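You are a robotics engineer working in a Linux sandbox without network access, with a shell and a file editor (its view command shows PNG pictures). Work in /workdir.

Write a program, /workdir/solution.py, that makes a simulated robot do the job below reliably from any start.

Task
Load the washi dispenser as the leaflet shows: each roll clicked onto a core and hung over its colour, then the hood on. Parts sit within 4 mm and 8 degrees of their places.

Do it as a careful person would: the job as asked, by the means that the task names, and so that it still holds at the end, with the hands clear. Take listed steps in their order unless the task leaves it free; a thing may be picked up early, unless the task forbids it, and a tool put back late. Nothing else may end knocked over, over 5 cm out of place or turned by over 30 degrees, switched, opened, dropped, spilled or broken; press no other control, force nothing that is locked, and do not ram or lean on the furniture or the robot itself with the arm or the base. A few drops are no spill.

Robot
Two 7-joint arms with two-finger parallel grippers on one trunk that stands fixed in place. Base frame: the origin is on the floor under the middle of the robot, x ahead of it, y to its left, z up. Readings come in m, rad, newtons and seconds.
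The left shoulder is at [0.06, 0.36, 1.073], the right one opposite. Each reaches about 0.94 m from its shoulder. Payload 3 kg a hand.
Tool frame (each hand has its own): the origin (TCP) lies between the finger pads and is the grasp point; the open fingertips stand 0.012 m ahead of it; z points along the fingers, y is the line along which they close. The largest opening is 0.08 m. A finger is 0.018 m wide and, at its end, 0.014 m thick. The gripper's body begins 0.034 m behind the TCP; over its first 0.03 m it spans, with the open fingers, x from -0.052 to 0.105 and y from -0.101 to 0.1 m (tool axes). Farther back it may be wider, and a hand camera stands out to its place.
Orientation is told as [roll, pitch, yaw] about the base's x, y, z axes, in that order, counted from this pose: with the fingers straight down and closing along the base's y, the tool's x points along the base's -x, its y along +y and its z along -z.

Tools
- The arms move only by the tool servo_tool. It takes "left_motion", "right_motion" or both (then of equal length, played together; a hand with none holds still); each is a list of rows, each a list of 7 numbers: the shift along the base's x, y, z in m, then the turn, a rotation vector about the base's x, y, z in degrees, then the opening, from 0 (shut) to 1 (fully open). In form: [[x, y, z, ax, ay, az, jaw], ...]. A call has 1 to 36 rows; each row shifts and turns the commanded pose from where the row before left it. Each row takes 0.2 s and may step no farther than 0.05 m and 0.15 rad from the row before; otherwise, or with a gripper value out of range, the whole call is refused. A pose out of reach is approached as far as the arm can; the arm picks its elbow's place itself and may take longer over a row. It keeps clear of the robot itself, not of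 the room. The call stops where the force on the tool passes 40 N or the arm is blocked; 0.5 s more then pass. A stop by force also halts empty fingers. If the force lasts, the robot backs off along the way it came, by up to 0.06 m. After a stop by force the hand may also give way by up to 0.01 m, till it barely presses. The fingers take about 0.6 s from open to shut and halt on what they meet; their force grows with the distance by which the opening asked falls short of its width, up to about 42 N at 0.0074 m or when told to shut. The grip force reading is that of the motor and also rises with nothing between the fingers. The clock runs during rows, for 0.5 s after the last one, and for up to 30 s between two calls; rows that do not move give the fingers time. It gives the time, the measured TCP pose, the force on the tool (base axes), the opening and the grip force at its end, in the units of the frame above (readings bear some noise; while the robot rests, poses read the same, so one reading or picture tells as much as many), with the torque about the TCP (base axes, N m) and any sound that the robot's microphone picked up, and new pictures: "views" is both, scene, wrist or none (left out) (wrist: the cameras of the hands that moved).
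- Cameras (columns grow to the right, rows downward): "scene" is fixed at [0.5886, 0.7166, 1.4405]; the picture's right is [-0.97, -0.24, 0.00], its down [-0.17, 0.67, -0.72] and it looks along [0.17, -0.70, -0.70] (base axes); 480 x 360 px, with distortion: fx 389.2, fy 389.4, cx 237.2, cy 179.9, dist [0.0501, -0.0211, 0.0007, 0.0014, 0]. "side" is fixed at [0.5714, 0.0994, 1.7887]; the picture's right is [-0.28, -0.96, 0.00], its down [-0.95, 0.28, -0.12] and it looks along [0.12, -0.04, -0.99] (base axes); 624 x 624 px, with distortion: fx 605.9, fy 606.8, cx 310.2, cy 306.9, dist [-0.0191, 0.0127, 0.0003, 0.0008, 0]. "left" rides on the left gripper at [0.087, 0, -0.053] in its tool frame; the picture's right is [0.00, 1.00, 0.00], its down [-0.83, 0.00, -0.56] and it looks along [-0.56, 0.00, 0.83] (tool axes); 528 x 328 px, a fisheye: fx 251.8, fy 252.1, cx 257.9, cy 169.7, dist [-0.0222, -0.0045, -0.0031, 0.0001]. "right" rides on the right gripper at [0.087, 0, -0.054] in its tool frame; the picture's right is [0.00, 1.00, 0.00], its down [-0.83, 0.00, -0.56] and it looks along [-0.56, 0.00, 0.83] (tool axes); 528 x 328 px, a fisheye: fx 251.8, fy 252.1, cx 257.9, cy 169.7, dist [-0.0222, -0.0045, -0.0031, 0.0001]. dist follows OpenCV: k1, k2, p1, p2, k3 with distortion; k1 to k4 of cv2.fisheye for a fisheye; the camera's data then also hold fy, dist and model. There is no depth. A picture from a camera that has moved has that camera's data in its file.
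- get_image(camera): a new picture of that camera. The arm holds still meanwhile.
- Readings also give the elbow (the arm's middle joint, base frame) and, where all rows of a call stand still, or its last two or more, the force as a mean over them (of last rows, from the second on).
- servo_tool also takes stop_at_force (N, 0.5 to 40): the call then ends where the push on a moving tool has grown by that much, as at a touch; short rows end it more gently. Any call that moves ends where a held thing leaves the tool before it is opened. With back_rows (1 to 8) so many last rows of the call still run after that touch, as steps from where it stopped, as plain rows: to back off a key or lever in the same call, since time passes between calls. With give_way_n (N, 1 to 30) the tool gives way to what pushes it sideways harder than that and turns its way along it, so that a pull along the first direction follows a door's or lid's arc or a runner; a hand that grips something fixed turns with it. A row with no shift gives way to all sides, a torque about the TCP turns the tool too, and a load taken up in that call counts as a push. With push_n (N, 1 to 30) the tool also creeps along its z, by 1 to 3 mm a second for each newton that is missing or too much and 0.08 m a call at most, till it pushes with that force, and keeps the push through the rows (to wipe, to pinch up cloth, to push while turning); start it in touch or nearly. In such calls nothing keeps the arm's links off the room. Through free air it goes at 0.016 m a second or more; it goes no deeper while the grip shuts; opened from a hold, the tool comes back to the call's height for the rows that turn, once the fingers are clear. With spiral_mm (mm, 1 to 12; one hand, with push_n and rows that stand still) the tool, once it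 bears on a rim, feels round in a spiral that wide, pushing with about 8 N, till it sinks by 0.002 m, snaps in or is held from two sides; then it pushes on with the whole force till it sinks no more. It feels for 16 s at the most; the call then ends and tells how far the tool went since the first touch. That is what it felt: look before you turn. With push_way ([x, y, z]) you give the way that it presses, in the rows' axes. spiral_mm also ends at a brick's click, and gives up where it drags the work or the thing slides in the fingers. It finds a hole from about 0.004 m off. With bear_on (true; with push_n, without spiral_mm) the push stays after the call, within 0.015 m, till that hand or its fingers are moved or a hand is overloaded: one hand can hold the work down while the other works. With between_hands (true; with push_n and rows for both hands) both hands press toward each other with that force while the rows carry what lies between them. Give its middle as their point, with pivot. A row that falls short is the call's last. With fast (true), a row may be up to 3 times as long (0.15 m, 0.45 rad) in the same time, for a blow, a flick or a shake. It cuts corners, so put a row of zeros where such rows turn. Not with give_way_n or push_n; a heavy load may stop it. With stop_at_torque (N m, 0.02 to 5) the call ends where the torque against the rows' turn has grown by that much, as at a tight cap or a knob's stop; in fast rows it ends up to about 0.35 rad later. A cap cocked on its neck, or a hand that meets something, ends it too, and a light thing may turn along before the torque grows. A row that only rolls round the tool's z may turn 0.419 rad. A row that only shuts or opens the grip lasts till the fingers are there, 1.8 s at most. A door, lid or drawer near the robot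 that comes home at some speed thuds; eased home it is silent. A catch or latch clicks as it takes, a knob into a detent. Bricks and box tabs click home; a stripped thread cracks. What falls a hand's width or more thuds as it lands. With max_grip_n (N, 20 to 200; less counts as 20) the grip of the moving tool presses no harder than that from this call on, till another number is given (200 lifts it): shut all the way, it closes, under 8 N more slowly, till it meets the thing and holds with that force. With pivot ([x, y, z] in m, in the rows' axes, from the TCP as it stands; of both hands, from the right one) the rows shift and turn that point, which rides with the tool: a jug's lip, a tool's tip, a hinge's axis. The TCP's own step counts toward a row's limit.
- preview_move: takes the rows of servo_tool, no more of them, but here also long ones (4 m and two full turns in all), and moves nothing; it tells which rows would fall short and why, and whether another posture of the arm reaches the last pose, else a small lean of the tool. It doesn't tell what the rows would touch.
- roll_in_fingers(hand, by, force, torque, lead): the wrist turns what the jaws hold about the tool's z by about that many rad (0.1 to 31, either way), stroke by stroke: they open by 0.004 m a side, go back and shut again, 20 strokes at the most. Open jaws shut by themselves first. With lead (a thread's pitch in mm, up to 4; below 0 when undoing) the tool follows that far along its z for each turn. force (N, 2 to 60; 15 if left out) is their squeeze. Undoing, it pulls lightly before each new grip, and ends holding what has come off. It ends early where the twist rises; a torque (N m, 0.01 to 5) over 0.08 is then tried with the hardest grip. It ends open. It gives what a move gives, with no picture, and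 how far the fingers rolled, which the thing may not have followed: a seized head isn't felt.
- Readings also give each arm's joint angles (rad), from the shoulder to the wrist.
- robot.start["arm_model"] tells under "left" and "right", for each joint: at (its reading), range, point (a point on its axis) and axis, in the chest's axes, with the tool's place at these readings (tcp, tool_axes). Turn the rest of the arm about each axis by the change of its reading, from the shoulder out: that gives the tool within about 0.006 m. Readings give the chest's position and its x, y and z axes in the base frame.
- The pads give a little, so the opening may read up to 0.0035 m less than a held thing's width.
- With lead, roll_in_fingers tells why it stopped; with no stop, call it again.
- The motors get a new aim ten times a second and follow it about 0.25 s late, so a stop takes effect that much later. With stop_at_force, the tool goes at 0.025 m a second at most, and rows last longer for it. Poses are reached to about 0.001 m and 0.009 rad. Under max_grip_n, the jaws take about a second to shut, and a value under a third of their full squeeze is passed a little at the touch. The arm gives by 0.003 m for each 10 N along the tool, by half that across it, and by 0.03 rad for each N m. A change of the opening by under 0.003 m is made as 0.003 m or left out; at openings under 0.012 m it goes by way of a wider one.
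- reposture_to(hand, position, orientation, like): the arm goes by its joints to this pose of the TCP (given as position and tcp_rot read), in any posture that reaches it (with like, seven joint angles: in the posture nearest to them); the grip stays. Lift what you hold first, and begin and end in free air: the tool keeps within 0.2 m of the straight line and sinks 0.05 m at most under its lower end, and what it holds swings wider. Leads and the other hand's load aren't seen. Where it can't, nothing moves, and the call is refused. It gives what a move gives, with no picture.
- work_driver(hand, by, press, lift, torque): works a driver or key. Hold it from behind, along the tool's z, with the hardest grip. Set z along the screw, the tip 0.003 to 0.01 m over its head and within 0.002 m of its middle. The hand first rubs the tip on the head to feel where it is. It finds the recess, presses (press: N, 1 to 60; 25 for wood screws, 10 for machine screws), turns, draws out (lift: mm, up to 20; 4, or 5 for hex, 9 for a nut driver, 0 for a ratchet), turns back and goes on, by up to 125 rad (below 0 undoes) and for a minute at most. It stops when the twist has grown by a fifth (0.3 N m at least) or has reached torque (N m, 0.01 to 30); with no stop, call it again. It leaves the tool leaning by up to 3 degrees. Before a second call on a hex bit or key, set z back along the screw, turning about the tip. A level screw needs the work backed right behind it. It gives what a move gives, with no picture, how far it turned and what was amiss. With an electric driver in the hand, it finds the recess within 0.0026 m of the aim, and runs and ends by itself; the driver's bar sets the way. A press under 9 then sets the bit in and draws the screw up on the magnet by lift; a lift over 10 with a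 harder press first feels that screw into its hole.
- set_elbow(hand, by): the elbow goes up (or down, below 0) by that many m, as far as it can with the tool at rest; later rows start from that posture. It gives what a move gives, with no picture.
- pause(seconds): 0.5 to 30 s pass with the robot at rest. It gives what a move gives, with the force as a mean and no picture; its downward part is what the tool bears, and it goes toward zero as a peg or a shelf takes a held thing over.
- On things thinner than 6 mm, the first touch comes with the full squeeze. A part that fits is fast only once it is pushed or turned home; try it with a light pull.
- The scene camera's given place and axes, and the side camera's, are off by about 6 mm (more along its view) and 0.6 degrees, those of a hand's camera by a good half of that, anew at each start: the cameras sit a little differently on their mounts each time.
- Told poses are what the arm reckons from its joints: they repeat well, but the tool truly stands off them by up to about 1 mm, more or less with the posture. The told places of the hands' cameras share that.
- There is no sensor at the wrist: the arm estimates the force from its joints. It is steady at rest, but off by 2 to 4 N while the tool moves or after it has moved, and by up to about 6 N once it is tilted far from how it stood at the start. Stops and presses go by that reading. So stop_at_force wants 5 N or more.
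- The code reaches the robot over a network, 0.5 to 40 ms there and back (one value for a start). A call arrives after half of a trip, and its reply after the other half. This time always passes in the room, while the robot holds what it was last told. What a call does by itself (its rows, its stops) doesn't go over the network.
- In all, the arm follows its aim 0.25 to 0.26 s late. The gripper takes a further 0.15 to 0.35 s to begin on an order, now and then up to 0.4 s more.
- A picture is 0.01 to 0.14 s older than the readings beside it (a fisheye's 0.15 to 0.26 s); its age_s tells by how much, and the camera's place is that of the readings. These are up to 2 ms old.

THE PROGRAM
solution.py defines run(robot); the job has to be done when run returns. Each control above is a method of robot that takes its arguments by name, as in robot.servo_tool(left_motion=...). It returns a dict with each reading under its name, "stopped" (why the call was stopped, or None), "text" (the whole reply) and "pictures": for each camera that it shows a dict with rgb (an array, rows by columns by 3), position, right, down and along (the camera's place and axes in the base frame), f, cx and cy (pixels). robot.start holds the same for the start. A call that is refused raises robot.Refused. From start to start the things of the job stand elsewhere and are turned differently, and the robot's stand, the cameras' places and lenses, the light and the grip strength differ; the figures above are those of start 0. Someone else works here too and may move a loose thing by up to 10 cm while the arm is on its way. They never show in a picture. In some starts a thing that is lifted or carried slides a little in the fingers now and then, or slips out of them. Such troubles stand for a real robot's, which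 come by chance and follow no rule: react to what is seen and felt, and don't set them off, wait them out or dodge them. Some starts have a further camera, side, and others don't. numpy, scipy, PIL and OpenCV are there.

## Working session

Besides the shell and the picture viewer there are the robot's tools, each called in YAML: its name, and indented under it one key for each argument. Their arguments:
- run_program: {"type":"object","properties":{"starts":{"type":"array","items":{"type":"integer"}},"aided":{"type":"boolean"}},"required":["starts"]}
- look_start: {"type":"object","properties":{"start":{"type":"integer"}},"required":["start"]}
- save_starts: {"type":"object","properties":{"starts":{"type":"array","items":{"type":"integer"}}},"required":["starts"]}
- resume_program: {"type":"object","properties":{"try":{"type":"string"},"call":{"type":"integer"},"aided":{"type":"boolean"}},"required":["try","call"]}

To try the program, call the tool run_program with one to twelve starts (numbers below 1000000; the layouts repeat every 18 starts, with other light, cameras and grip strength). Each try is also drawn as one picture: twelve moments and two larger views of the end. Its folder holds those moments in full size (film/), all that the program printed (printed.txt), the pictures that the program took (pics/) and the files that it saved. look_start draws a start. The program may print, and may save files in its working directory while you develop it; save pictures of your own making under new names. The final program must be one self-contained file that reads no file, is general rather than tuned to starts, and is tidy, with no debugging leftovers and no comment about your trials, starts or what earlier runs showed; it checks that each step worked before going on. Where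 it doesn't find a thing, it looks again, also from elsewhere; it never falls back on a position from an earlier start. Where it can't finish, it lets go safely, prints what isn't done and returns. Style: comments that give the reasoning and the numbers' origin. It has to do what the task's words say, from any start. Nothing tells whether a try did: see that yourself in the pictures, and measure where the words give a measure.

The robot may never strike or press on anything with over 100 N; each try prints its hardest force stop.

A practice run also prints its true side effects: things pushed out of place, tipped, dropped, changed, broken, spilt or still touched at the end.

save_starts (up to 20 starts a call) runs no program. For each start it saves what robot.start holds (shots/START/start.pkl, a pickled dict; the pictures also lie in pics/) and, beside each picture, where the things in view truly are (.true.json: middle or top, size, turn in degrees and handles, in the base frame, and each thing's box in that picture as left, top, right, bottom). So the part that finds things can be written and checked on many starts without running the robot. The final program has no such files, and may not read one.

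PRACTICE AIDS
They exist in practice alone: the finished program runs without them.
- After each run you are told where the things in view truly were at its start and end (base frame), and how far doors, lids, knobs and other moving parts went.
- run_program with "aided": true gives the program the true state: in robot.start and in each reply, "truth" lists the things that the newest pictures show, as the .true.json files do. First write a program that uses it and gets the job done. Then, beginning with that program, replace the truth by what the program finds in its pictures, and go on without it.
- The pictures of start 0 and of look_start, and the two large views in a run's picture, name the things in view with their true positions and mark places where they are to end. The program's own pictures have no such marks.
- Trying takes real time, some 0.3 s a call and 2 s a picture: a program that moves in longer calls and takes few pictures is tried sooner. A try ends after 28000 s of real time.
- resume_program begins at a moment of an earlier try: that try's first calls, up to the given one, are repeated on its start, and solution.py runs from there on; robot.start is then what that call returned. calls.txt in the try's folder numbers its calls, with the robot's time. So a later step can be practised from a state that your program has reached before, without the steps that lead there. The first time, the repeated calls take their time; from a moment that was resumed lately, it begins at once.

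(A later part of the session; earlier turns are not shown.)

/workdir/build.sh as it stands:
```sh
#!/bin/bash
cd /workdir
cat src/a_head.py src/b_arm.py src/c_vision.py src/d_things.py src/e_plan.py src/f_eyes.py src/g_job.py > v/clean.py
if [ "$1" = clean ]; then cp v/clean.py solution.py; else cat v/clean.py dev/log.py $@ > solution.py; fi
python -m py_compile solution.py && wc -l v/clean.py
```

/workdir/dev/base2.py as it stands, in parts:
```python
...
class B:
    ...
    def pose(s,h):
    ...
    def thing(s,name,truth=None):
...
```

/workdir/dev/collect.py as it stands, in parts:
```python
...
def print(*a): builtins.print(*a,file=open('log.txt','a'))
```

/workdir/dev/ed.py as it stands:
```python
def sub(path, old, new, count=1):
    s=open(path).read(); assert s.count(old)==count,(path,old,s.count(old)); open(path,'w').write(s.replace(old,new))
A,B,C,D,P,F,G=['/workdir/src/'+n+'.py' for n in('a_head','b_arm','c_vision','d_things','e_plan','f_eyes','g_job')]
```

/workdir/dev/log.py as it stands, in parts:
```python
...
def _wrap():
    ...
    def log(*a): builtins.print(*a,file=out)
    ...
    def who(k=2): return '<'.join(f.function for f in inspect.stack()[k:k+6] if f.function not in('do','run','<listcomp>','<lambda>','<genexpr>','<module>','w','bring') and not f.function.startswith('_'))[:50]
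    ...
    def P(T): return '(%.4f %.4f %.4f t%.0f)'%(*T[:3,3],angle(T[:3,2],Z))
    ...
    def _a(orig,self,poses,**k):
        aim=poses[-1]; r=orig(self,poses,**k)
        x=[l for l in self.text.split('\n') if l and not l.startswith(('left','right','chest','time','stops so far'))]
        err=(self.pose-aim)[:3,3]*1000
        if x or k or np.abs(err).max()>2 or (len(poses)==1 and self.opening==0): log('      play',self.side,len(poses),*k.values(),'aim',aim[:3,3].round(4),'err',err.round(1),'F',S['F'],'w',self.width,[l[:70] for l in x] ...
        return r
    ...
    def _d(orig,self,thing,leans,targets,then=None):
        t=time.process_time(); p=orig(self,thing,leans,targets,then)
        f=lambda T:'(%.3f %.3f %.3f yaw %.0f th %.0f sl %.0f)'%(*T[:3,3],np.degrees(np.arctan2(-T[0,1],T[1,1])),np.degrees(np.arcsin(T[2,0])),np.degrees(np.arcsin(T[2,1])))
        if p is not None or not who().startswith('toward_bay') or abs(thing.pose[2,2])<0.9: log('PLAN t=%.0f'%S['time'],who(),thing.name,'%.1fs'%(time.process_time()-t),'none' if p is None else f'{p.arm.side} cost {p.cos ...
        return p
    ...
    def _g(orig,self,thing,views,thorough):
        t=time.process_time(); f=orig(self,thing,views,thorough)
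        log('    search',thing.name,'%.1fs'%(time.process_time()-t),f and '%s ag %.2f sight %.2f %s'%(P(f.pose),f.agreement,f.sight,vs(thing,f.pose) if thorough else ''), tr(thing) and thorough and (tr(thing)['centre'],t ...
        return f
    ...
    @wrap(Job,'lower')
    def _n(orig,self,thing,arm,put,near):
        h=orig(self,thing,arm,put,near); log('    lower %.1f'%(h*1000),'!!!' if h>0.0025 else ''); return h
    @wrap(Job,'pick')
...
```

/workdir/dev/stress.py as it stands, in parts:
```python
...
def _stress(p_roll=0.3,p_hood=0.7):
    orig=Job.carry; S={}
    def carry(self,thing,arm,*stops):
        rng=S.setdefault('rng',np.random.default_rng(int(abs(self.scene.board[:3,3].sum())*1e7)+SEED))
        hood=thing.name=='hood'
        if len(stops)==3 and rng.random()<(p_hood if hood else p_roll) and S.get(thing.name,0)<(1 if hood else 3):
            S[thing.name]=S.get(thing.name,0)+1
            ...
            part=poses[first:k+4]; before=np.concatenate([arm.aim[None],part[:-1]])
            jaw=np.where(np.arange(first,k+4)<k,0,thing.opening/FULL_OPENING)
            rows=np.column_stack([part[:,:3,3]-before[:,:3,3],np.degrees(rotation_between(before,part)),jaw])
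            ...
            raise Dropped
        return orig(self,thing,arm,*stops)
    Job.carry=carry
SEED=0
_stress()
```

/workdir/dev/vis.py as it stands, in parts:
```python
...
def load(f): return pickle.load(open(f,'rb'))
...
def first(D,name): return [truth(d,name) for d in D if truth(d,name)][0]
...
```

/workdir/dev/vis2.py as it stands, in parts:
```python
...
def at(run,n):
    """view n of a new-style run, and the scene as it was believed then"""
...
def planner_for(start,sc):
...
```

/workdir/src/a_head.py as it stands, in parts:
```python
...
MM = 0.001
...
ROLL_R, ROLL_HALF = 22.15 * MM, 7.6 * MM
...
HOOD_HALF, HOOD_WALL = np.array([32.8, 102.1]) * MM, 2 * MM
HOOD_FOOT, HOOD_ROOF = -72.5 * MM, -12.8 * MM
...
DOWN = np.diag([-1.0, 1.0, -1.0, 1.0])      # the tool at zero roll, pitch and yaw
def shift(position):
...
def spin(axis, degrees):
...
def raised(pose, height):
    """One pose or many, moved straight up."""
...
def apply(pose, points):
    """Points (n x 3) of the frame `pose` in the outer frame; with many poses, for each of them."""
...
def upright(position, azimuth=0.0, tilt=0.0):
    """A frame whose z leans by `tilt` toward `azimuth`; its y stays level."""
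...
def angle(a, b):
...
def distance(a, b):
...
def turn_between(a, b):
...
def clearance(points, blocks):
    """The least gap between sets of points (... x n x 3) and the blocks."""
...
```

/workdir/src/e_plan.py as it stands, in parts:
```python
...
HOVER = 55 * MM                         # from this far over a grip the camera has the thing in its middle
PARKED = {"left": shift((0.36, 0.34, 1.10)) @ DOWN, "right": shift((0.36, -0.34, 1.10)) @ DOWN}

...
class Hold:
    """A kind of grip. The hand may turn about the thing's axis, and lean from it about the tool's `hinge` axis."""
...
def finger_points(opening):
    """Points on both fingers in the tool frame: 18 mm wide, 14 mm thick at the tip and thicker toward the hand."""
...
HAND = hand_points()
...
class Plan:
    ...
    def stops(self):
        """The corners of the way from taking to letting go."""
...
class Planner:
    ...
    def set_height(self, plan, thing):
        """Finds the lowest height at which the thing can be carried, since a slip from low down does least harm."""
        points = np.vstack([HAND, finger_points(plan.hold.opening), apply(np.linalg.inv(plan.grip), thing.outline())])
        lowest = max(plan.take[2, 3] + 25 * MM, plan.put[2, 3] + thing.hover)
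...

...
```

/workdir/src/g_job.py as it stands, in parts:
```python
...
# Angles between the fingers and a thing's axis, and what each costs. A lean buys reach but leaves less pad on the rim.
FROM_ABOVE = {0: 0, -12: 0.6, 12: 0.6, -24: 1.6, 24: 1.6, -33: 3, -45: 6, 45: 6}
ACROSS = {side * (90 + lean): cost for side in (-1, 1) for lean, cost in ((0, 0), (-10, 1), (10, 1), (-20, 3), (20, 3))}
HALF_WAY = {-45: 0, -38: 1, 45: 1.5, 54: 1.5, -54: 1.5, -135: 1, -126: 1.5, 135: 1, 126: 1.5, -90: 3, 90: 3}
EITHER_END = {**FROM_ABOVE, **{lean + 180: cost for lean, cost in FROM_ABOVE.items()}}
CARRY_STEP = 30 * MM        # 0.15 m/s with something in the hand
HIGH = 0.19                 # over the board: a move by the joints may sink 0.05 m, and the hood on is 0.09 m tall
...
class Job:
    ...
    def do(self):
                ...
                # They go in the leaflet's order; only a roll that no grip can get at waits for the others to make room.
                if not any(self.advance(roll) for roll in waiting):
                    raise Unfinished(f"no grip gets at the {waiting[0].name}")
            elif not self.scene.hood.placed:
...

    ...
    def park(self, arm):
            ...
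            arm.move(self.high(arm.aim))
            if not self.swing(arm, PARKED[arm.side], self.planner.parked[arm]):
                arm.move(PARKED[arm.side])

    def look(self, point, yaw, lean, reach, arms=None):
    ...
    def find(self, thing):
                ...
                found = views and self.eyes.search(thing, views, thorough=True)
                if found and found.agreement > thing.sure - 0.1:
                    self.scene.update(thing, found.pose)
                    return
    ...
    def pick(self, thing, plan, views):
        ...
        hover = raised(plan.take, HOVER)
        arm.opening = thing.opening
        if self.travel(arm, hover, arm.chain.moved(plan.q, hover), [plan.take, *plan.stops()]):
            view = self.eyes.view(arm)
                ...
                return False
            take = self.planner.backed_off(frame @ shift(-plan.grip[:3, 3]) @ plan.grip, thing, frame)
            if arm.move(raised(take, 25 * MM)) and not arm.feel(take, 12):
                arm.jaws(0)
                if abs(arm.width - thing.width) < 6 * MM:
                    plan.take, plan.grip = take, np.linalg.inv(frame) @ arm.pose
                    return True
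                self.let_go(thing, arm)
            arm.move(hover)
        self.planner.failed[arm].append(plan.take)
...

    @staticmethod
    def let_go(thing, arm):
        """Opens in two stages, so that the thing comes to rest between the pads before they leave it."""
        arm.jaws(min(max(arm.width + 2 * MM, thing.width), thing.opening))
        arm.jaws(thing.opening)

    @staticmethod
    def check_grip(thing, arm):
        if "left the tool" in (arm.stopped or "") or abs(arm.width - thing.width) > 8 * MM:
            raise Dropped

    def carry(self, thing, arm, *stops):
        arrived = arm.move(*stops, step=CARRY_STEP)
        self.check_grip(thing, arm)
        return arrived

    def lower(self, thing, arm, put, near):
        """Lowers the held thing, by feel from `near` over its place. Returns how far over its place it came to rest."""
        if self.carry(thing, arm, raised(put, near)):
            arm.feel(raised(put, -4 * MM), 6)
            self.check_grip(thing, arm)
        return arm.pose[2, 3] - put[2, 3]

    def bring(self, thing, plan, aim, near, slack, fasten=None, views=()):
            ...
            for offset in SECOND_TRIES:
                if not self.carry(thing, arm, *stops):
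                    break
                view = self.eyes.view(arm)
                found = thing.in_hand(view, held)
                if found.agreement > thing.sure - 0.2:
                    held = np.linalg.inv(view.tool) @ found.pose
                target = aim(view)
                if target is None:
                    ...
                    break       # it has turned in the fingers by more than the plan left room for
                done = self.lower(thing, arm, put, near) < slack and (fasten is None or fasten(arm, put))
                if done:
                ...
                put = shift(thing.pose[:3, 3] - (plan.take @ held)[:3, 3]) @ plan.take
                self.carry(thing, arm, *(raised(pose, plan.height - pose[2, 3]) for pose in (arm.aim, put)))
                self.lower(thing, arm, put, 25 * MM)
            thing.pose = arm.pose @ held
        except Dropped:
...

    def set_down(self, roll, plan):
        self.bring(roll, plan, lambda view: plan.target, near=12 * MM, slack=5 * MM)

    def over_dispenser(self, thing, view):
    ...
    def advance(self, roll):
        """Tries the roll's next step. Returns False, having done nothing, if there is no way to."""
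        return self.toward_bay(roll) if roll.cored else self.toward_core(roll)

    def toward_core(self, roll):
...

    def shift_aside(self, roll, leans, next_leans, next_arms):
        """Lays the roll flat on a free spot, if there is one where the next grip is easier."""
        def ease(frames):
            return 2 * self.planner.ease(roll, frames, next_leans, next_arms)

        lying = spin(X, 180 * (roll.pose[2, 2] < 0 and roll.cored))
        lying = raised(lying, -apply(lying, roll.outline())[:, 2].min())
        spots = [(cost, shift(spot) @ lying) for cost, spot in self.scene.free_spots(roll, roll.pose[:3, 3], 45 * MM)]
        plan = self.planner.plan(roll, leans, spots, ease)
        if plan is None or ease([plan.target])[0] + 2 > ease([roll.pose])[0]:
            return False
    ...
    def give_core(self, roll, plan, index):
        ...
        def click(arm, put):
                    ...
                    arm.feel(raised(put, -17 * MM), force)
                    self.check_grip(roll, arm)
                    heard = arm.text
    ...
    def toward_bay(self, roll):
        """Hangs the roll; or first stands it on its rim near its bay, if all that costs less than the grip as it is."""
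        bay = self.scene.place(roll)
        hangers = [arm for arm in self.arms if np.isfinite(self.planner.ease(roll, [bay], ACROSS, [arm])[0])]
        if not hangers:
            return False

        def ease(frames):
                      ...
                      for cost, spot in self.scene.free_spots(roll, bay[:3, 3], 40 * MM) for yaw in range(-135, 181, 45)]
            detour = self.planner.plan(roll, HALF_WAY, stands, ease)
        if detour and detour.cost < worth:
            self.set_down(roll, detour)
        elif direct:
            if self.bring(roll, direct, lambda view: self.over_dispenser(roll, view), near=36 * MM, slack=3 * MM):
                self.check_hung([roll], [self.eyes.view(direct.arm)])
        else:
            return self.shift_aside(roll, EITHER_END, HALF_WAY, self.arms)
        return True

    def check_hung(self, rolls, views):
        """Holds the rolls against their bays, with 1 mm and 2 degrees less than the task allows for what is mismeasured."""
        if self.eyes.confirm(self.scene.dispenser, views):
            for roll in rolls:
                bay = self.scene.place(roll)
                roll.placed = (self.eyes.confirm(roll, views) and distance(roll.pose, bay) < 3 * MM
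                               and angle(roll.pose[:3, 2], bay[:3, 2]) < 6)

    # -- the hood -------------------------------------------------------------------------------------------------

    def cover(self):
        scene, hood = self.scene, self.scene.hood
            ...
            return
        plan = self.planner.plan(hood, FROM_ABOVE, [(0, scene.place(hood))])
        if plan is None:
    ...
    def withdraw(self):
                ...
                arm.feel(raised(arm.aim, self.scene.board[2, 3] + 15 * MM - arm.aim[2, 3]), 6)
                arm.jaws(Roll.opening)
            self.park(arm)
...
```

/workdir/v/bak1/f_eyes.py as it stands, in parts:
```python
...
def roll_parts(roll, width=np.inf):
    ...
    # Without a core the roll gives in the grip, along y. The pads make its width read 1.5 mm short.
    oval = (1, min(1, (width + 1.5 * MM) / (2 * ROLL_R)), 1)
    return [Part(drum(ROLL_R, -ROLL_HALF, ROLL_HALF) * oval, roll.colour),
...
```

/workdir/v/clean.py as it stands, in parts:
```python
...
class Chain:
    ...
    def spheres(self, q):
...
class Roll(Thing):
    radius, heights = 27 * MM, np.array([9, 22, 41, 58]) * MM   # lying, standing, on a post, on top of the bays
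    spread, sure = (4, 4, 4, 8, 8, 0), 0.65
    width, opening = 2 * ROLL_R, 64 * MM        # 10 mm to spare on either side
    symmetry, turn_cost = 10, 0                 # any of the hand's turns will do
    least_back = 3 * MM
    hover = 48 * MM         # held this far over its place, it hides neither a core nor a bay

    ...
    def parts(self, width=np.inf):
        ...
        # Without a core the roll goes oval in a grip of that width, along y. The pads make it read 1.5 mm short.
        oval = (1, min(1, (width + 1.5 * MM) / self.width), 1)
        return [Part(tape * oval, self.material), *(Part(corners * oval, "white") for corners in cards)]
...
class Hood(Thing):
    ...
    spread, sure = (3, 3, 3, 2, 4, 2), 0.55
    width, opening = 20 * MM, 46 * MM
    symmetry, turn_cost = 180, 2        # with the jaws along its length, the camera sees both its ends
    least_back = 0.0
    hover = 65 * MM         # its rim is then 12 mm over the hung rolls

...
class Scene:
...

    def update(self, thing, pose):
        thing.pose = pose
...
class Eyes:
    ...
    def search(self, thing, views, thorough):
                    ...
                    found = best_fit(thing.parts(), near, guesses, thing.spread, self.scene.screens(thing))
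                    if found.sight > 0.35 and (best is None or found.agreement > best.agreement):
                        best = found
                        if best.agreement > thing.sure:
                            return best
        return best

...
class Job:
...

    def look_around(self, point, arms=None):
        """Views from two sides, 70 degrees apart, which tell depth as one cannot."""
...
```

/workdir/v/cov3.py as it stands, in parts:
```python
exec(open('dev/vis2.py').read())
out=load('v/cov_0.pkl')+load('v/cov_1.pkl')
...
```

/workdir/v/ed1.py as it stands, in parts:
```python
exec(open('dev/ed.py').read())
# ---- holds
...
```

```bash
cd /workdir && export OMP_NUM_THREADS=1 OPENBLAS_NUM_THREADS=1; cat > v/t5.py <<'E'
exec(open('dev/vis2.py').read())
import re
rows=[]
for f in sorted(glob.glob('runs/01[478]_*/log.txt')):
    L=open(f).read().split('\n')
    for i,l in enumerate(L):
        m=re.match(r'\s+search (\w+) roll \S+ \((\S+) (\S+) (\S+) t(\d+)\) ag (\S+) sight (\S+) err \[(.*?)\]',l)
        if m and not(f.startswith('runs/014_start4') and i>400):
            prev=[x for x in L[:i] if x.startswith('  view')]
            e=np.abs(np.array(m[8].split(),float)).max(); two='look_around' in prev[-1]
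            if (e>6 and float(m[6])>0.4) or (e<6 and float(m[6])*float(m[7])<0.85):
                ns=[int(p.split()[1]) for p in prev[-2 if two and 'look_around' in prev[-2] else -1:]]
                V=[at(f[5:-8],n) for n in ns]; sc=V[0][1]; roll=sc.rolls[COLOURS.index(m[1])]
                fo=Eyes(None,None,sc).search(roll,[v for v,_ in V],True)
                if fo: rows.append((two,e>6,round(fo.evidence),round(fo.agreement,2),round(fo.sight,2),f[5:-8],ns,m[1],fo.pose[:3,3].round(3).tolist(),m[5]))
for two in (True,False):
    for false in (False,True):
        print('second' if two else 'first','false' if false else 'true')
        for r in sorted([r for r in rows if r[:2]==(two,false)],key=lambda r:r[2]*(-1 if false else 1))[:9]: print('  ',*r[2:])
E
python v/t5.py
```

```text
second true
   61 0.68 0.83 018_start1 [112, 113] orange [0.59, 0.071, 0.786] 89
   78 0.75 0.82 018_start0 [29, 30] red [0.741, 0.153, 0.785] 87
   93 0.77 0.84 018_start9 [74, 75] green [0.639, -0.039, 0.787] 89
   94 0.72 0.86 018_start10 [43, 44] yellow [0.639, 0.092, 0.787] 88
   95 0.81 0.88 018_start0 [25, 26] red [0.74, 0.153, 0.785] 92
   100 0.83 1.0 018_start6 [29, 30] red [0.582, 0.055, 0.771] 90
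   100 0.81 0.84 018_start6 [139, 140] yellow [0.639, -0.009, 0.787] 91
   106 0.7 1.0 017_start4 [27, 28] orange [0.781, 0.24, 0.787] 13
   106 0.68 1.0 017_start4 [42, 43] yellow [0.691, 0.318, 0.787] 169
second false
   18 0.76 0.38 018_start6 [47, 48] orange [0.622, 0.037, 0.763] 64
   16 0.57 0.48 018_start6 [78, 79] orange [0.618, 0.039, 0.763] 111
   12 0.55 0.42 018_start6 [71, 72] orange [0.62, 0.035, 0.757] 65
   12 0.47 0.69 018_start6 [75, 76] orange [0.616, 0.038, 0.765] 113
   10 0.59 0.42 018_start6 [54, 55] orange [0.621, 0.038, 0.763] 61
   10 0.57 1.0 018_start9 [52, 53] yellow [0.818, 0.184, 0.795] 87
   9 0.44 0.6 018_start6 [62, 63] orange [0.617, 0.039, 0.763] 69
   8 0.47 0.47 018_start6 [68, 69] orange [0.622, 0.036, 0.761] 119
   8 0.71 0.58 018_start9 [68, 69] yellow [0.883, -0.045, 0.805] 89
first true
   22 0.65 0.98 018_start1 [111] orange [0.589, 0.07, 0.781] 99
   39 0.81 1.0 018_start0 [70] green [0.718, 0.269, 0.768] 90
   44 0.79 0.86 018_start6 [32] orange [0.684, -0.009, 0.764] 24
   45 0.81 0.97 018_start10 [71] purple [0.704, 0.185, 0.759] 7
   48 0.84 1.0 014_start4 [44] green [0.745, -0.138, 0.757] 5
   52 0.78 1.0 014_start0 [39] yellow [0.68, -0.087, 0.759] 4
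   52 0.84 1.0 018_start10 [67] purple [0.776, 0.071, 0.757] 5
   54 0.84 1.0 014_start0 [50] green [0.834, -0.202, 0.759] 7
   54 0.89 0.89 018_start0 [77] blue [0.686, 0.278, 0.763] 137
first false
   38 0.66 0.93 018_start10 [32] yellow [0.598, 0.322, 0.776] 156
   33 0.94 1.0 018_start2 [97] purple [0.544, -0.024, 0.763] 91
   24 0.84 1.0 018_start1 [94] purple [0.527, -0.067, 0.763] 91
   20 0.85 1.0 017_start10 [33] yellow [0.802, 0.001, 0.759] 89
   16 0.82 0.73 018_start0 [24] red [0.748, 0.152, 0.77] 90
   16 0.68 0.44 018_start5 [32] yellow [0.485, 0.225, 0.767] 17
   14 0.72 0.56 018_start2 [55] yellow [0.632, 0.089, 0.777] 105
   14 0.58 0.95 018_start6 [109] orange [0.619, 0.032, 0.79] 93
   14 0.8 0.62 018_start6 [138] yellow [0.65, -0.009, 0.766] 96
```

```bash
cd /workdir && grep -h '!! reposture' runs/018_*/log.txt | cut -c1-260 | awk '{print}' | head -14; grep -c '!! reposture' runs/01[78]_*/log.txt | tr '\n' ' '
```

```text
   !! reposture left [ 0.512 -0.236  0.939] None it found no way there; nothing moved [ 0.08 -0.83 -0.01  2.72 -0.01  1.26  0.07] [ 0.91  0.81  0.05  1.19 -0.12  1.19  0.11]
   !! reposture left [ 0.512 -0.236  0.939] None it found no way there; nothing moved [ 0.56 -0.11  0.14  2.33 -0.05  0.95  0.29] [ 0.91  0.81  0.05  1.19 -0.12  1.19  0.11]
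   !! reposture left [ 0.512 -0.236  0.939] None it found no way there; nothing moved [ 0.72  0.31  0.12  1.9  -0.09  0.97  0.23] [ 0.91  0.81  0.05  1.19 -0.12  1.19  0.11]
   !! reposture left [ 0.512 -0.236  0.939] None it found no way there; nothing moved [ 0.72  0.31  0.12  1.9  -0.09  0.97  0.23] [ 0.91  0.8   0.05  1.19 -0.11  1.19  0.46]
   !! reposture left [ 0.512 -0.236  0.939] None it found no way there; nothing moved [ 0.79  0.53  0.12  1.6  -0.12  1.05  0.36] [ 0.91  0.8   0.05  1.19 -0.11  1.19  0.46]
   !! reposture left [ 0.502 -0.2    0.949] None it found no way there; nothing moved [ 0.79  0.53  0.12  1.6  -0.12  1.05  0.36] [ 0.85  0.66  0.09  1.42 -0.12  1.11  0.42]
   !! reposture left [ 0.512 -0.236  0.939] None it found no way there; nothing moved [ 0.79  0.53  0.12  1.6  -0.12  1.05  0.36] [ 0.92  0.8   0.03  1.19 -0.1   1.19  0.8 ]
   !! reposture left [ 0.502 -0.2    0.949] None it found no way there; nothing moved [ 0.79  0.53  0.12  1.6  -0.12  1.05  0.36] [ 0.86  0.66  0.08  1.42 -0.11  1.11  0.59]
   !! reposture left [ 0.502 -0.2    0.949] None it found no way there; nothing moved [ 0.82  0.6   0.1   1.51 -0.12  1.09  0.48] [ 0.86  0.66  0.08  1.42 -0.11  1.11  0.59]
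   !! reposture left [ 0.512 -0.236  0.939] None it found no way there; nothing moved [ 0.82  0.6   0.1   1.51 -0.12  1.08  0.48] [ 0.95  0.8  -0.02  1.19 -0.06  1.19  1.14]
   !! reposture left [ 0.505 -0.209  0.947] None it found no way there; nothing moved [ 0.82  0.6   0.1   1.51 -0.12  1.08  0.48] [ 0.89  0.69  0.04  1.37 -0.09  1.13  0.81]
   !! reposture left [ 0.505 -0.209  0.947] None it found no way there; nothing moved [ 0.85  0.64  0.08  1.44 -0.11  1.11  0.65] [ 0.89  0.69  0.04  1.37 -0.09  1.13  0.81]
   !! reposture right [0.519 0.274 0.94 ] None it found no way there; nothing moved [ 0.08 -0.83 -0.01  2.72 -0.01  1.26  0.08] [ 0.93  0.95  0.02  0.95 -0.02  1.25 -0.62]
   !! reposture right [0.519 0.274 0.94 ] None it found no way there; nothing moved [ 0.57 -0.08  0.14  2.3  -0.    0.92 -0.08] [ 0.93  0.95  0.02  0.95 -0.02  1.25 -0.62]
runs/017_start10/log.txt:255 runs/017_start11/log.txt:0 runs/017_start12/log.txt:0 runs/017_start13/log.txt:0 runs/017_start14/log.txt:0 runs/017_start15/log.txt:0 runs/017_start16/log.txt:0 runs/017_start17/log.txt:0 runs/017_start4/log.txt:0 runs/017_start7/log.txt:0 runs/017_start8/log.txt:0 runs/017_start9/log.txt:0 runs/018_start0/log.txt:0 runs/018_start1/log.txt:12 runs/018_start10/log.txt:3 runs/018_start2/log.txt:0 runs/018_start3/log.txt:0 runs/018_start5/log.txt:3 runs/018_start6/log.txt:0 runs/018_start9/log.txt:0 
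```

```bash
cd /workdir && export OMP_NUM_THREADS=1 OPENBLAS_NUM_THREADS=1 && cat > v/ed2.py <<'E'
exec(open('dev/ed.py').read())
sub(P,'''PARKED = {"left": shift((0.36, 0.34, 1.10)) @ DOWN, "right": shift((0.36, -0.34, 1.10)) @ DOWN}''',
 '''# A resting hand stays high and near its shoulder, so that the other arm can reach across under it.
PARKED = {"left": shift((0.30, 0.36, 1.30)) @ DOWN, "right": shift((0.30, -0.36, 1.30)) @ DOWN}''')
sub(P,'''        points = np.vstack([HAND, finger_points(plan.hold.opening), apply''','''        if turn_between(plan.take, plan.put) > 165:
            return False        # near a half turn, a small correction would send the wrist round the other way
        points = np.vstack([HAND, finger_points(plan.hold.opening), apply''')
# things
sub(D,'''    radius, heights = 27 * MM, np.array([9, 22, 41, 58]) * MM   # lying, standing, on a post, on top of the bays
    spread, sure = (4, 4, 4, 8, 8, 0), 0.65
    width, opening = 2 * ROLL_R, 64 * MM        # 10 mm to spare on either side
    symmetry, turn_cost = 10, 0                 # any of the hand's turns will do
    least_back = 3 * MM
''','''    # It may lie, stand, sit on a post, or have fallen on the bays or on the hood.
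    radius, heights = 27 * MM, np.array([9, 22, 41, 58, 72]) * MM
    spread, sure = (4, 4, 4, 8, 8, 0), 0.65
    symmetry, turn_cost = 10, 0         # any of the hand's turns will do
''')
sub(D,"(width + 1.5 * MM) / self.width)","(width + 1.5 * MM) / (2 * ROLL_R))")
sub(D,'''    width, opening = 20 * MM, 46 * MM
''','')
sub(D,'''    least_back = 0.0
''','')
sub(D,'''    def update(self, thing, pose):''','''    def hangs(self, roll):
        """Whether the roll is in its bay, with 1 mm and 2 degrees less than the task allows for what is mismeasured."""
        bay = self.place(roll)
        return distance(roll.pose, bay) < 3 * MM and abs(roll.pose[:3, 2] @ bay[:3, 2]) > np.cos(np.radians(6))

    def update(self, thing, pose):''')
# search
sub(F,'''                    if found.sight > 0.35 and (best is None or found.agreement > best.agreement):
                        best = found
                        if best.agreement > thing.sure:
                            return best
''','''                    # A dozen points of outline can agree by chance, as with the wood's grain.
                    if found.sight > 0.35 and found.evidence > (best.evidence if best else 12):
                        best = found
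                        if best.agreement > thing.sure + 0.15:
                            return best
''')
# job
sub(G,'''FROM_ABOVE = {0: 0, -12: 0.6, 12: 0.6, -24: 1.6, 24: 1.6, -33: 3, -45: 6, 45: 6}
ACROSS = {side * (90 + lean): cost for side in (-1, 1) for lean, cost in ((0, 0), (-10, 1), (10, 1), (-20, 3), (20, 3))}
HALF_WAY = {-45: 0, -38: 1, 45: 1.5, 54: 1.5, -54: 1.5, -135: 1, -126: 1.5, 135: 1, 126: 1.5, -90: 3, 90: 3}
EITHER_END = {**FROM_ABOVE, **{lean + 180: cost for lean, cost in FROM_ABOVE.items()}}
''','''FROM_ABOVE = Hold({0: 0, -12: 0.6, 12: 0.6, -24: 1.6, 24: 1.6, -33: 3, -45: 6, 45: 6})
ACROSS = Hold({side * lean: cost for side in (-1, 1) for lean, cost in ((90, 0), (80, 1), (100, 1), (70, 3), (110, 3))})
HALF_WAY = Hold({-45: 0, -38: 1, 45: 1.5, 54: 1.5, -54: 1.5, -135: 1, -126: 1.5, 135: 1, 126: 1.5, -90: 3, 90: 3})
EITHER_END = Hold({end + lean: cost for end in (0, 180) for lean, cost in FROM_ABOVE.leans.items()})
BY_KNOB = Hold(FROM_ABOVE.leans, width=20 * MM, opening=46 * MM, least_back=0)
# For a roll that has fallen into a tight place: with the very fingertips, or, if it stands, by its faces over the pins.
BY_TIPS = replace(EITHER_END, opening=53 * MM, least_back=10 * MM)
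BY_FACES = Hold({-90: 0, 90: 0}, width=16 * MM, opening=30 * MM, least_back=19 * MM, hinge=(1, 0, 0))
''')
sub(G,'''                if not any(self.advance(roll) for roll in waiting):
''','''                if not (any(self.advance(roll) for roll in waiting) or self.clear_hood_away()):
''')
sub(G,'''            if not self.swing(arm, PARKED[arm.side], self.planner.parked[arm]):
                arm.move(PARKED[arm.side])
''','''            goal = PARKED[arm.side], self.planner.parked[arm]
            if not self.swing(arm, *goal):
                arm.move(*self.planner.free_way(arm, *goal) or [arm.aim])
''')
sub(G,'''                if found and found.agreement > thing.sure - 0.1:
                    self.scene.update''','''                # They show 150 points of a roll's outline or more; its likeness on leaflet or bay matches 20 at most.
                if found and found.agreement > thing.sure - 0.1 and found.evidence > 35:
                    self.scene.update''')
sub(G,"arm.opening = thing.opening\n","arm.opening = plan.hold.opening\n")
sub(G,"@ plan.grip, thing, frame)","@ plan.grip, thing, frame, plan.hold)")
sub(G,"if abs(arm.width - thing.width) < 6 * MM:","if abs(arm.width - plan.hold.width) < 6 * MM:")
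sub(G,"                self.let_go(thing, arm)\n            arm.move(hover)","                plan.let_go()\n            arm.move(hover)")
sub(G,'''    @staticmethod
    def let_go(thing, arm):
        """Opens in two stages, so that the thing comes to rest between the pads before they leave it."""
        arm.jaws(min(max(arm.width + 2 * MM, thing.width), thing.opening))
        arm.jaws(thing.opening)

    @staticmethod
    def check_grip(thing, arm):
        if "left the tool" in (arm.stopped or "") or abs(arm.width - thing.width) > 8 * MM:
            raise Dropped

    def carry(self, thing, arm, *stops):
        arrived = arm.move(*stops, step=CARRY_STEP)
        self.check_grip(thing, arm)
        return arrived

    def lower(self, thing, arm, put, near):
        """Lowers the held thing, by feel from `near` over its place. Returns how far over its place it came to rest."""
        if self.carry(thing, arm, raised(put, near)):
            arm.feel(raised(put, -4 * MM), 6)
            self.check_grip(thing, arm)
        return arm.pose[2, 3] - put[2, 3]
''','''    @staticmethod
    def let_go(plan):
        """Opens in two stages, so that the thing comes to rest between the pads before they leave it."""
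        plan.arm.jaws(np.clip(plan.arm.width + 2 * MM, plan.hold.width, plan.hold.opening))
        plan.arm.jaws(plan.hold.opening)

    @staticmethod
    def check_grip(plan):
        if "left the tool" in (plan.arm.stopped or "") or abs(plan.arm.width - plan.hold.width) > 8 * MM:
            raise Dropped

    def carry(self, plan, *stops):
        arrived = plan.arm.move(*stops, step=CARRY_STEP)
        self.check_grip(plan)
        return arrived

    def lower(self, plan, put, near):
        """Lowers the held thing, by feel from `near` over its place. Returns how far over its place it came to rest."""
        if self.carry(plan, raised(put, near)):
            plan.arm.feel(raised(put, -4 * MM), 6)
            self.check_grip(plan)
        return plan.arm.pose[2, 3] - put[2, 3]
''')
sub(G,"plan.let_go()","self.let_go(plan)")
sub(G,"if not self.carry(thing, arm, *stops):","if not self.carry(plan, *stops):")
sub(G,'''                found = thing.in_hand(view, held)
                if found.agreement > thing.sure - 0.2:
                    held = np.linalg.inv(view.tool) @ found.pose
''','''                if plan.hold is not BY_FACES:       # held by its faces, a roll cannot tip
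                    found = thing.in_hand(view, held)
                    if found.agreement > thing.sure - 0.2:
                        held = np.linalg.inv(view.tool) @ found.pose
''')
sub(G,"self.lower(thing, arm, put, near) < slack","self.lower(plan, put, near) < slack")
sub(G,'''                self.carry(thing, arm, *(raised(pose, plan.height - pose[2, 3]) for pose in (arm.aim, put)))
                self.lower(thing, arm, put, 25 * MM)
''','''                self.carry(plan, *(raised(pose, plan.height - pose[2, 3]) for pose in (arm.aim, plan.put, put)))
                self.lower(plan, put, 25 * MM)
''')
sub(G,"        self.let_go(thing, arm)\n        arm.move(raised","        self.let_go(plan)\n        arm.move(raised")
sub(G,'''    def set_down(self, roll, plan):
        self.bring(roll, plan, lambda view: plan.target, near=12 * MM, slack=5 * MM)
''','''    def set_down(self, thing, plan, views=()):
        self.bring(thing, plan, lambda view: plan.target, near=12 * MM, slack=5 * MM, views=views)
''')
sub(G,'''        return self.toward_bay(roll) if roll.cored else self.toward_core(roll)
''','''        step, next_hold = (self.toward_bay, HALF_WAY) if roll.cored else (self.toward_core, FROM_ABOVE)
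        return step(roll) or any(self.shift_aside(roll, hold, next_hold) for hold in (EITHER_END, BY_TIPS, BY_FACES))
''')
sub(G,'''    def shift_aside(self, roll, leans, next_leans, next_arms):
        """Lays the roll flat on a free spot, if there is one where the next grip is easier."""
        def ease(frames):
            return 2 * self.planner.ease(roll, frames, next_leans, next_arms)

        lying = spin(X, 180 * (roll.pose[2, 2] < 0 and roll.cored))
        lying = raised(lying, -apply(lying, roll.outline())[:, 2].min())
        spots = [(cost, shift(spot) @ lying) for cost, spot in self.scene.free_spots(roll, roll.pose[:3, 3], 45 * MM)]
        plan = self.planner.plan(roll, leans, spots, ease)
''','''    def shift_aside(self, roll, hold, next_hold, next_arms=None):
        """Sets the roll down on a free spot, if there is one where the next grip is easier."""
        def ease(frames):
            return 2 * self.planner.ease(roll, frames, next_hold, next_arms)

        if hold is BY_FACES:
            rests = [upright(ROLL_R * Z, azimuth, 90) for azimuth in range(0, 360, 90)]
        else:
            lying = spin(X, 180 * (roll.pose[2, 2] < 0 and roll.cored))
            rests = [raised(lying, -apply(lying, roll.outline())[:, 2].min())]
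        spots = self.scene.free_spots(roll, roll.pose[:3, 3], 45 * MM)
        plan = self.planner.plan(roll, hold, [(cost, shift(spot) @ rest) for cost, spot in spots for rest in rests], ease)
''')
sub(G,"self.check_grip(roll, arm)","self.check_grip(plan)")
sub(G,'''        bay = self.scene.place(roll)
        hangers =''','''        bay = self.scene.place(roll)
        if self.scene.hangs(roll):      # it has slipped from the fingers right into its bay
            self.check_hung([roll], self.look_around(bay[:3, 3]))
            return True
        hangers =''')
sub(G,'''            detour = self.planner.plan(roll, HALF_WAY, stands, ease)
''','''            detour = self.planner.plan(roll, HALF_WAY, stands, ease) or self.planner.plan(roll, BY_FACES, stands, ease)
''')
sub(G,'''        elif direct:
            if self.bring(roll, direct, lambda view: self.over_dispenser(roll, view), near=36 * MM, slack=3 * MM):
                self.check_hung([roll], [self.eyes.view(direct.arm)])
        else:
            return self.shift_aside(roll, EITHER_END, HALF_WAY, self.arms)
        return True
''','''        elif direct and self.bring(roll, direct, lambda view: self.over_dispenser(roll, view), 36 * MM, 3 * MM):
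            self.check_hung([roll], [self.eyes.view(direct.arm)])
        return bool(direct or detour)
''')
sub(G,'''        """Holds the rolls against their bays, with 1 mm and 2 degrees less than the task allows for what is mismeasured."""
        if self.eyes.confirm(self.scene.dispenser, views):
            for roll in rolls:
                bay = self.scene.place(roll)
                roll.placed = (self.eyes.confirm(roll, views) and distance(roll.pose, bay) < 3 * MM
                               and angle(roll.pose[:3, 2], bay[:3, 2]) < 6)
''','''        if self.eyes.confirm(self.scene.dispenser, views):
            for roll in rolls:
                roll.placed = self.eyes.confirm(roll, views) and self.scene.hangs(roll)
''')
sub(G,"plan = self.planner.plan(hood, FROM_ABOVE, [(0, scene.place(hood))])","plan = self.planner.plan(hood, BY_KNOB, [(0, scene.place(hood))])")
sub(G,'''    def cover(self):''','''    def clear_hood_away(self):
        """Sets the hood down well away from all else, as it may block a fallen roll. Returns False if it can't."""
        scene, hood = self.scene, self.scene.hood
        standing = shift(-scene.board[:3, 3] - HOOD_FOOT * Z) @ scene.board
        spots = scene.free_spots(hood, hood.pose[:3, 3], np.linalg.norm(HOOD_HALF) + 10 * MM)
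        plan = self.planner.plan(hood, BY_KNOB, [(cost, shift(spot) @ standing) for cost, spot in spots])
        if plan is None or distance(plan.target, hood.pose) < 0.05:
            return False
        self.set_down(hood, plan, self.look_around(hood.pose[:3, 3] - 0.04 * Z))
        return True

    def cover(self):''')
sub(G,"arm.jaws(Roll.opening)","arm.jaws(FROM_ABOVE.opening)")
L='/workdir/dev/log.py'
sub(L,"def _n(orig,self,thing,arm,put,near):\n        h=orig(self,thing,arm,put,near)","def _n(orig,self,plan,put,near):\n        h=orig(self,plan,put,near)")
sub(L,"f'{p.arm.side} cost","f'{[k for k,v in globals().items() if v is leans][0]} {p.arm.side} cost")
sub(L,"'%s ag %.2f sight %.2f %s'%(P(f.pose),f.agreement,f.sight,","'%s ag %.2f sight %.2f ev %.0f %s'%(P(f.pose),f.agreement,f.sight,f.evidence,")
sub(L,"aim=poses[-1]; r=orig(self,poses,**k)\n","""aim=poses[-1]; q0=self.q; r=orig(self,poses,**k)
        if r and len(poses)>4 and S['job'] and S['job'].scene.board is not None:
            pq=self.chain.follow(q0,poses[::2] if len(poses)%2 else poses[1::2])[0][-1]; dev=np.abs(pq-self.q).max(); job=S['job']
            m,rad=self.chain.spheres(self.q[None]); room=(clearance(m[:,:7,None],job.scene.room())-rad[:7]).min()
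            if dev>0.35 or room<0.01: log('   !! posture',self.side,who(3),'dev %.2f room %.3f'%(dev,room),pq.round(2),self.q.round(2))
""")
sub(L,"        t=time.process_time()\n        try: orig(self)","        t=time.process_time(); S['job']=self\n        try: orig(self)")
sub(L,"[l[:70] for l in x] or '')","[l[:90] for l in x if 'hardest' not in l] or '', '!!!' if 'leant' in self.text else '')")
sub(L,"'stops so far'))]","'stops so far','hardest'))]")
T='/workdir/dev/stress.py'
sub(T,"def carry(self,thing,arm,*stops):\n","def carry(self,plan,*stops):\n        thing=S['thing']; arm=plan.arm\n")
sub(T,"thing.opening","plan.hold.opening",2)
sub(T,"return orig(self,thing,arm,*stops)","return orig(self,plan,*stops)")
sub(T,"    Job.carry=carry\n","    Job.carry=carry; pick=Job.pick\n    def pick1(self,thing,*a): S['thing']=thing; return pick(self,thing,*a)\n    Job.pick=pick1\n")
sub(T,"if len(stops)==3 and","if len(stops)==3 and distance(stops[0],arm.aim)<0.14 and np.hypot(*(arm.aim-plan.take)[:2,3])<0.005 and")
E
python v/ed2.py && ./build.sh && sed -n '/def toward_bay/,/def check_hung/p' src/g_job.py
```

```text
1659 v/clean.py
    def toward_bay(self, roll):
        """Hangs the roll; or first stands it on its rim near its bay, if all that costs less than the grip as it is."""
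        bay = self.scene.place(roll)
        if self.scene.hangs(roll):      # it has slipped from the fingers right into its bay
            self.check_hung([roll], self.look_around(bay[:3, 3]))
            return True
        hangers = [arm for arm in self.arms if np.isfinite(self.planner.ease(roll, [bay], ACROSS, [arm])[0])]
        if not hangers:
            return False

        def ease(frames):
            return self.planner.ease(roll, frames, ACROSS, hangers)

        direct, detour = self.planner.plan(roll, ACROSS, [(0, bay)]), None
        worth = ease([roll.pose])[0] if direct else np.inf
        if worth > 4:
            stands = [(cost + abs(yaw) / 45, shift(spot + ROLL_R * Z) @ spin(Z, yaw) @ shift(-bay[:3, 3]) @ bay)
                      for cost, spot in self.scene.free_spots(roll, bay[:3, 3], 40 * MM) for yaw in range(-135, 181, 45)]
            detour = self.planner.plan(roll, HALF_WAY, stands, ease) or self.planner.plan(roll, BY_FACES, stands, ease)
        if detour and detour.cost < worth:
            self.set_down(roll, detour)
        elif direct and self.bring(roll, direct, lambda view: self.over_dispenser(roll, view), 36 * MM, 3 * MM):
            self.check_hung([roll], [self.eyes.view(direct.arm)])
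        return bool(direct or detour)

    def check_hung(self, rolls, views):
```

```bash
cd /workdir && export OMP_NUM_THREADS=1 OPENBLAS_NUM_THREADS=1 && cat > v/ed3.py <<'E'
exec(open('dev/ed.py').read())
sub(G,'''            detour = self.planner.plan(roll, HALF_WAY, stands, ease) or self.planner.plan(roll, BY_FACES, stands, ease)
''','''            detours = [self.planner.plan(roll, hold, stands, ease) for hold in (HALF_WAY, BY_FACES)]
            detour = min(filter(None, detours), key=lambda plan: plan.cost, default=None)
''')
sub(G,"Hold({-90: 0, 90: 0}, width","Hold({-90: 3, 90: 3}, width")
E
python v/ed3.py; cat > v/cov4.py <<'E'
exec(open('dev/vis2.py').read())
out=load('v/cov_0.pkl')+load('v/cov_1.pkl')
cases=[o for o in out if o[5]['now']>9]
def play(start,sc,first):
    job=planner_for(start,sc); steps=[]
    def bring(thing,plan,*a,**k):
        steps.append('%s:%s%.0f'%(thing.name[0],[k for k,v in globals().items() if v is plan.hold][0][:6],plan.cost)); thing.pose=plan.target; return True
    def hung(rolls,views):
        for r in rolls: r.placed=True
        if first.placed: raise StopIteration
    job.bring=bring; job.look_around=lambda *a:[]; job.check_hung=hung; job.survey=lambda:None
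    t=time.process_time()
    try: job.do(); r='?'
    except StopIteration: r='ok'
    except Unfinished as e: r='FAIL'
    return r,'%.0fs'%(time.process_time()-t),' '.join(steps[:9])+(' ..%d'%len(steps) if len(steps)>9 else '')
if sys.argv[1]=='0':
  for run,n,i in (('018_start0',73,3),('018_start3',67,4),('018_start6',31,0)):
    v,sc=at(run,n); print(run,sc.rolls[i].pose[:3,3].round(3),play(int(run[9:]),sc,sc.rolls[i]),flush=True)
for j,(start,run,k,kind,T,r) in enumerate(cases):
    if j%2!=int(sys.argv[1]): continue
    v,sc=at(run,k); roll=[r for r in sc.rolls if not r.placed][0]
    was=roll.cored; roll.cored=not kind.startswith('bare'); roll.pose=T
    if was and not roll.cored: sc.cores.append([p for p in sc.posts if all(distance(p,c)>0.01 for c in sc.cores)][-1])
    if roll.cored and not was: sc.cores.pop(0)
    print(start,k,kind,'%.0f'%r['now'],*play(start,sc,roll),flush=True)
E
(timeout 560 python v/cov4.py 0 > v/c0.txt 2>&1 & timeout 560 python v/cov4.py 1 > v/c1.txt 2>&1; wait); cat v/c0.txt v/c1.txt | cut -c1-170
```

```text
Traceback (most recent call last):
  File "/workdir/v/cov4.py", line 19, in <module>
    v,sc=at(run,n); print(run,sc.rolls[i].pose[:3,3].round(3),play(int(run[9:]),sc,sc.rolls[i]),flush=True)
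                                                              ~~~~^^^^^^^^^^^^^^^^^^^^^^^^^^^^^
  File "/workdir/v/cov4.py", line 13, in play
    try: job.do(); r='?'
         ~~~~~~^^
  File "src/g_job.py", line 39, in do
    if not (any(self.advance(roll) for roll in waiting) or self.clear_hood_away()):
            ~~~^^^^^^^^^^^^^^^^^^^^^^^^^^^^^^^^^^^^^^^^
  File "src/g_job.py", line 39, in <genexpr>
    if not (any(self.advance(roll) for roll in waiting) or self.clear_hood_away()):
                ~~~~~~~~~~~~^^^^^^
  File "src/g_job.py", line 280, in advance
    return step(roll) or any(self.shift_aside(roll, hold, next_hold) for hold in (EITHER_END, BY_TIPS, BY_FACES))
           ~~~~^^^^^^
  File "src/g_job.py", line 378, in toward_bay
    self.check_hung([roll], [self.eyes.view(direct.arm)])
                             ~~~~~~~~~~~~~~^^^^^^^^^^^^
  File "src/f_eyes.py", line 17, in view
    picture = self.robot.get_image(camera=arm.side)["pictures"][arm.side]
              ^^^^^^^^^^^^^^^^^^^^
AttributeError: type object 'R' has no attribute 'get_image'
Traceback (most recent call last):
  File "/workdir/v/cov4.py", line 26, in <module>
    print(start,k,kind,'%.0f'%r['now'],*play(start,sc,roll),flush=True)
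                                        ~~~~^^^^^^^^^^^^^^^
  File "/workdir/v/cov4.py", line 13, in play
    try: job.do(); r='?'
         ~~~~~~^^
  File "src/g_job.py", line 39, in do
    if not (any(self.advance(roll) for roll in waiting) or self.clear_hood_away()):
            ~~~^^^^^^^^^^^^^^^^^^^^^^^^^^^^^^^^^^^^^^^^
  File "src/g_job.py", line 39, in <genexpr>
    if not (any(self.advance(roll) for roll in waiting) or self.clear_hood_away()):
                ~~~~~~~~~~~~^^^^^^
  File "src/g_job.py", line 280, in advance
    return step(roll) or any(self.shift_aside(roll, hold, next_hold) for hold in (EITHER_END, BY_TIPS, BY_FACES))
           ~~~~^^^^^^
  File "src/g_job.py", line 378, in toward_bay
    self.check_hung([roll], [self.eyes.view(direct.arm)])
                             ~~~~~~~~~~~~~~^^^^^^^^^^^^
  File "src/f_eyes.py", line 17, in view
    picture = self.robot.get_image(camera=arm.side)["pictures"][arm.side]
              ^^^^^^^^^^^^^^^^^^^^
AttributeError: type object 'R' has no attribute 'get_image'
```

```bash
cd /workdir && export OMP_NUM_THREADS=1 OPENBLAS_NUM_THREADS=1 && sed -i 's/job.survey=lambda:None/job.survey=lambda:None; job.eyes.view=lambda a:None/' v/cov4.py && (timeout 560 python v/cov4.py 0 > v/c0.txt 2>&1 & timeout 560 python v/cov4.py 1 > v/c1.txt 2>&1; wait); cat v/c0.txt v/c1.txt | cut -c1-150 | awk '{print}' | head -100; cat v/c0.txt v/c1.txt | wc -l
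```

```text
Traceback (most recent call last):
  File "src/g_job.py", line 39, in <genexpr>
    if not (any(self.advance(roll) for roll in waiting) or self.clear_hood_away()):
                ~~~~~~~~~~~~^^^^^^
  File "src/g_job.py", line 280, in advance
    return step(roll) or any(self.shift_aside(roll, hold, next_hold) for hold in (EITHER_END, BY_TIPS, BY_FACES))
           ~~~~^^^^^^
  File "src/g_job.py", line 378, in toward_bay
    self.check_hung([roll], [self.eyes.view(direct.arm)])
    ~~~~~~~~~~~~~~~^^^^^^^^^^^^^^^^^^^^^^^^^^^^^^^^^^^^^^
  File "/workdir/v/cov4.py", line 10, in hung
    if first.placed: raise StopIteration
                     ^^^^^^^^^^^^^^^^^^^
StopIteration

The above exception was the direct cause of the following exception:

Traceback (most recent call last):
  File "/workdir/v/cov4.py", line 19, in <module>
    v,sc=at(run,n); print(run,sc.rolls[i].pose[:3,3].round(3),play(int(run[9:]),sc,sc.rolls[i]),flush=True)
                                                              ~~~~^^^^^^^^^^^^^^^^^^^^^^^^^^^^^
  File "/workdir/v/cov4.py", line 13, in play
    try: job.do(); r='?'
         ~~~~~~^^
  File "src/g_job.py", line 39, in do
    if not (any(self.advance(roll) for roll in waiting) or self.clear_hood_away()):
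            ~~~^^^^^^^^^^^^^^^^^^^^^^^^^^^^^^^^^^^^^^^^
RuntimeError: generator raised StopIteration
Traceback (most recent call last):
  File "src/g_job.py", line 39, in <genexpr>
    if not (any(self.advance(roll) for roll in waiting) or self.clear_hood_away()):
                ~~~~~~~~~~~~^^^^^^
  File "src/g_job.py", line 280, in advance
    return step(roll) or any(self.shift_aside(roll, hold, next_hold) for hold in (EITHER_END, BY_TIPS, BY_FACES))
           ~~~~^^^^^^
  File "src/g_job.py", line 378, in toward_bay
    self.check_hung([roll], [self.eyes.view(direct.arm)])
    ~~~~~~~~~~~~~~~^^^^^^^^^^^^^^^^^^^^^^^^^^^^^^^^^^^^^^
  File "/workdir/v/cov4.py", line 10, in hung
    if first.placed: raise StopIteration
                     ^^^^^^^^^^^^^^^^^^^
StopIteration

The above exception was the direct cause of the following exception:

Traceback (most recent call last):
  File "/workdir/v/cov4.py", line 26, in <module>
    print(start,k,kind,'%.0f'%r['now'],*play(start,sc,roll),flush=True)
                                        ~~~~^^^^^^^^^^^^^^^
  File "/workdir/v/cov4.py", line 13, in play
    try: job.do(); r='?'
         ~~~~~~^^
  File "src/g_job.py", line 39, in do
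    if not (any(self.advance(roll) for roll in waiting) or self.clear_hood_away()):
            ~~~^^^^^^^^^^^^^^^^^^^^^^^^^^^^^^^^^^^^^^^^
RuntimeError: generator raised StopIteration
56
```

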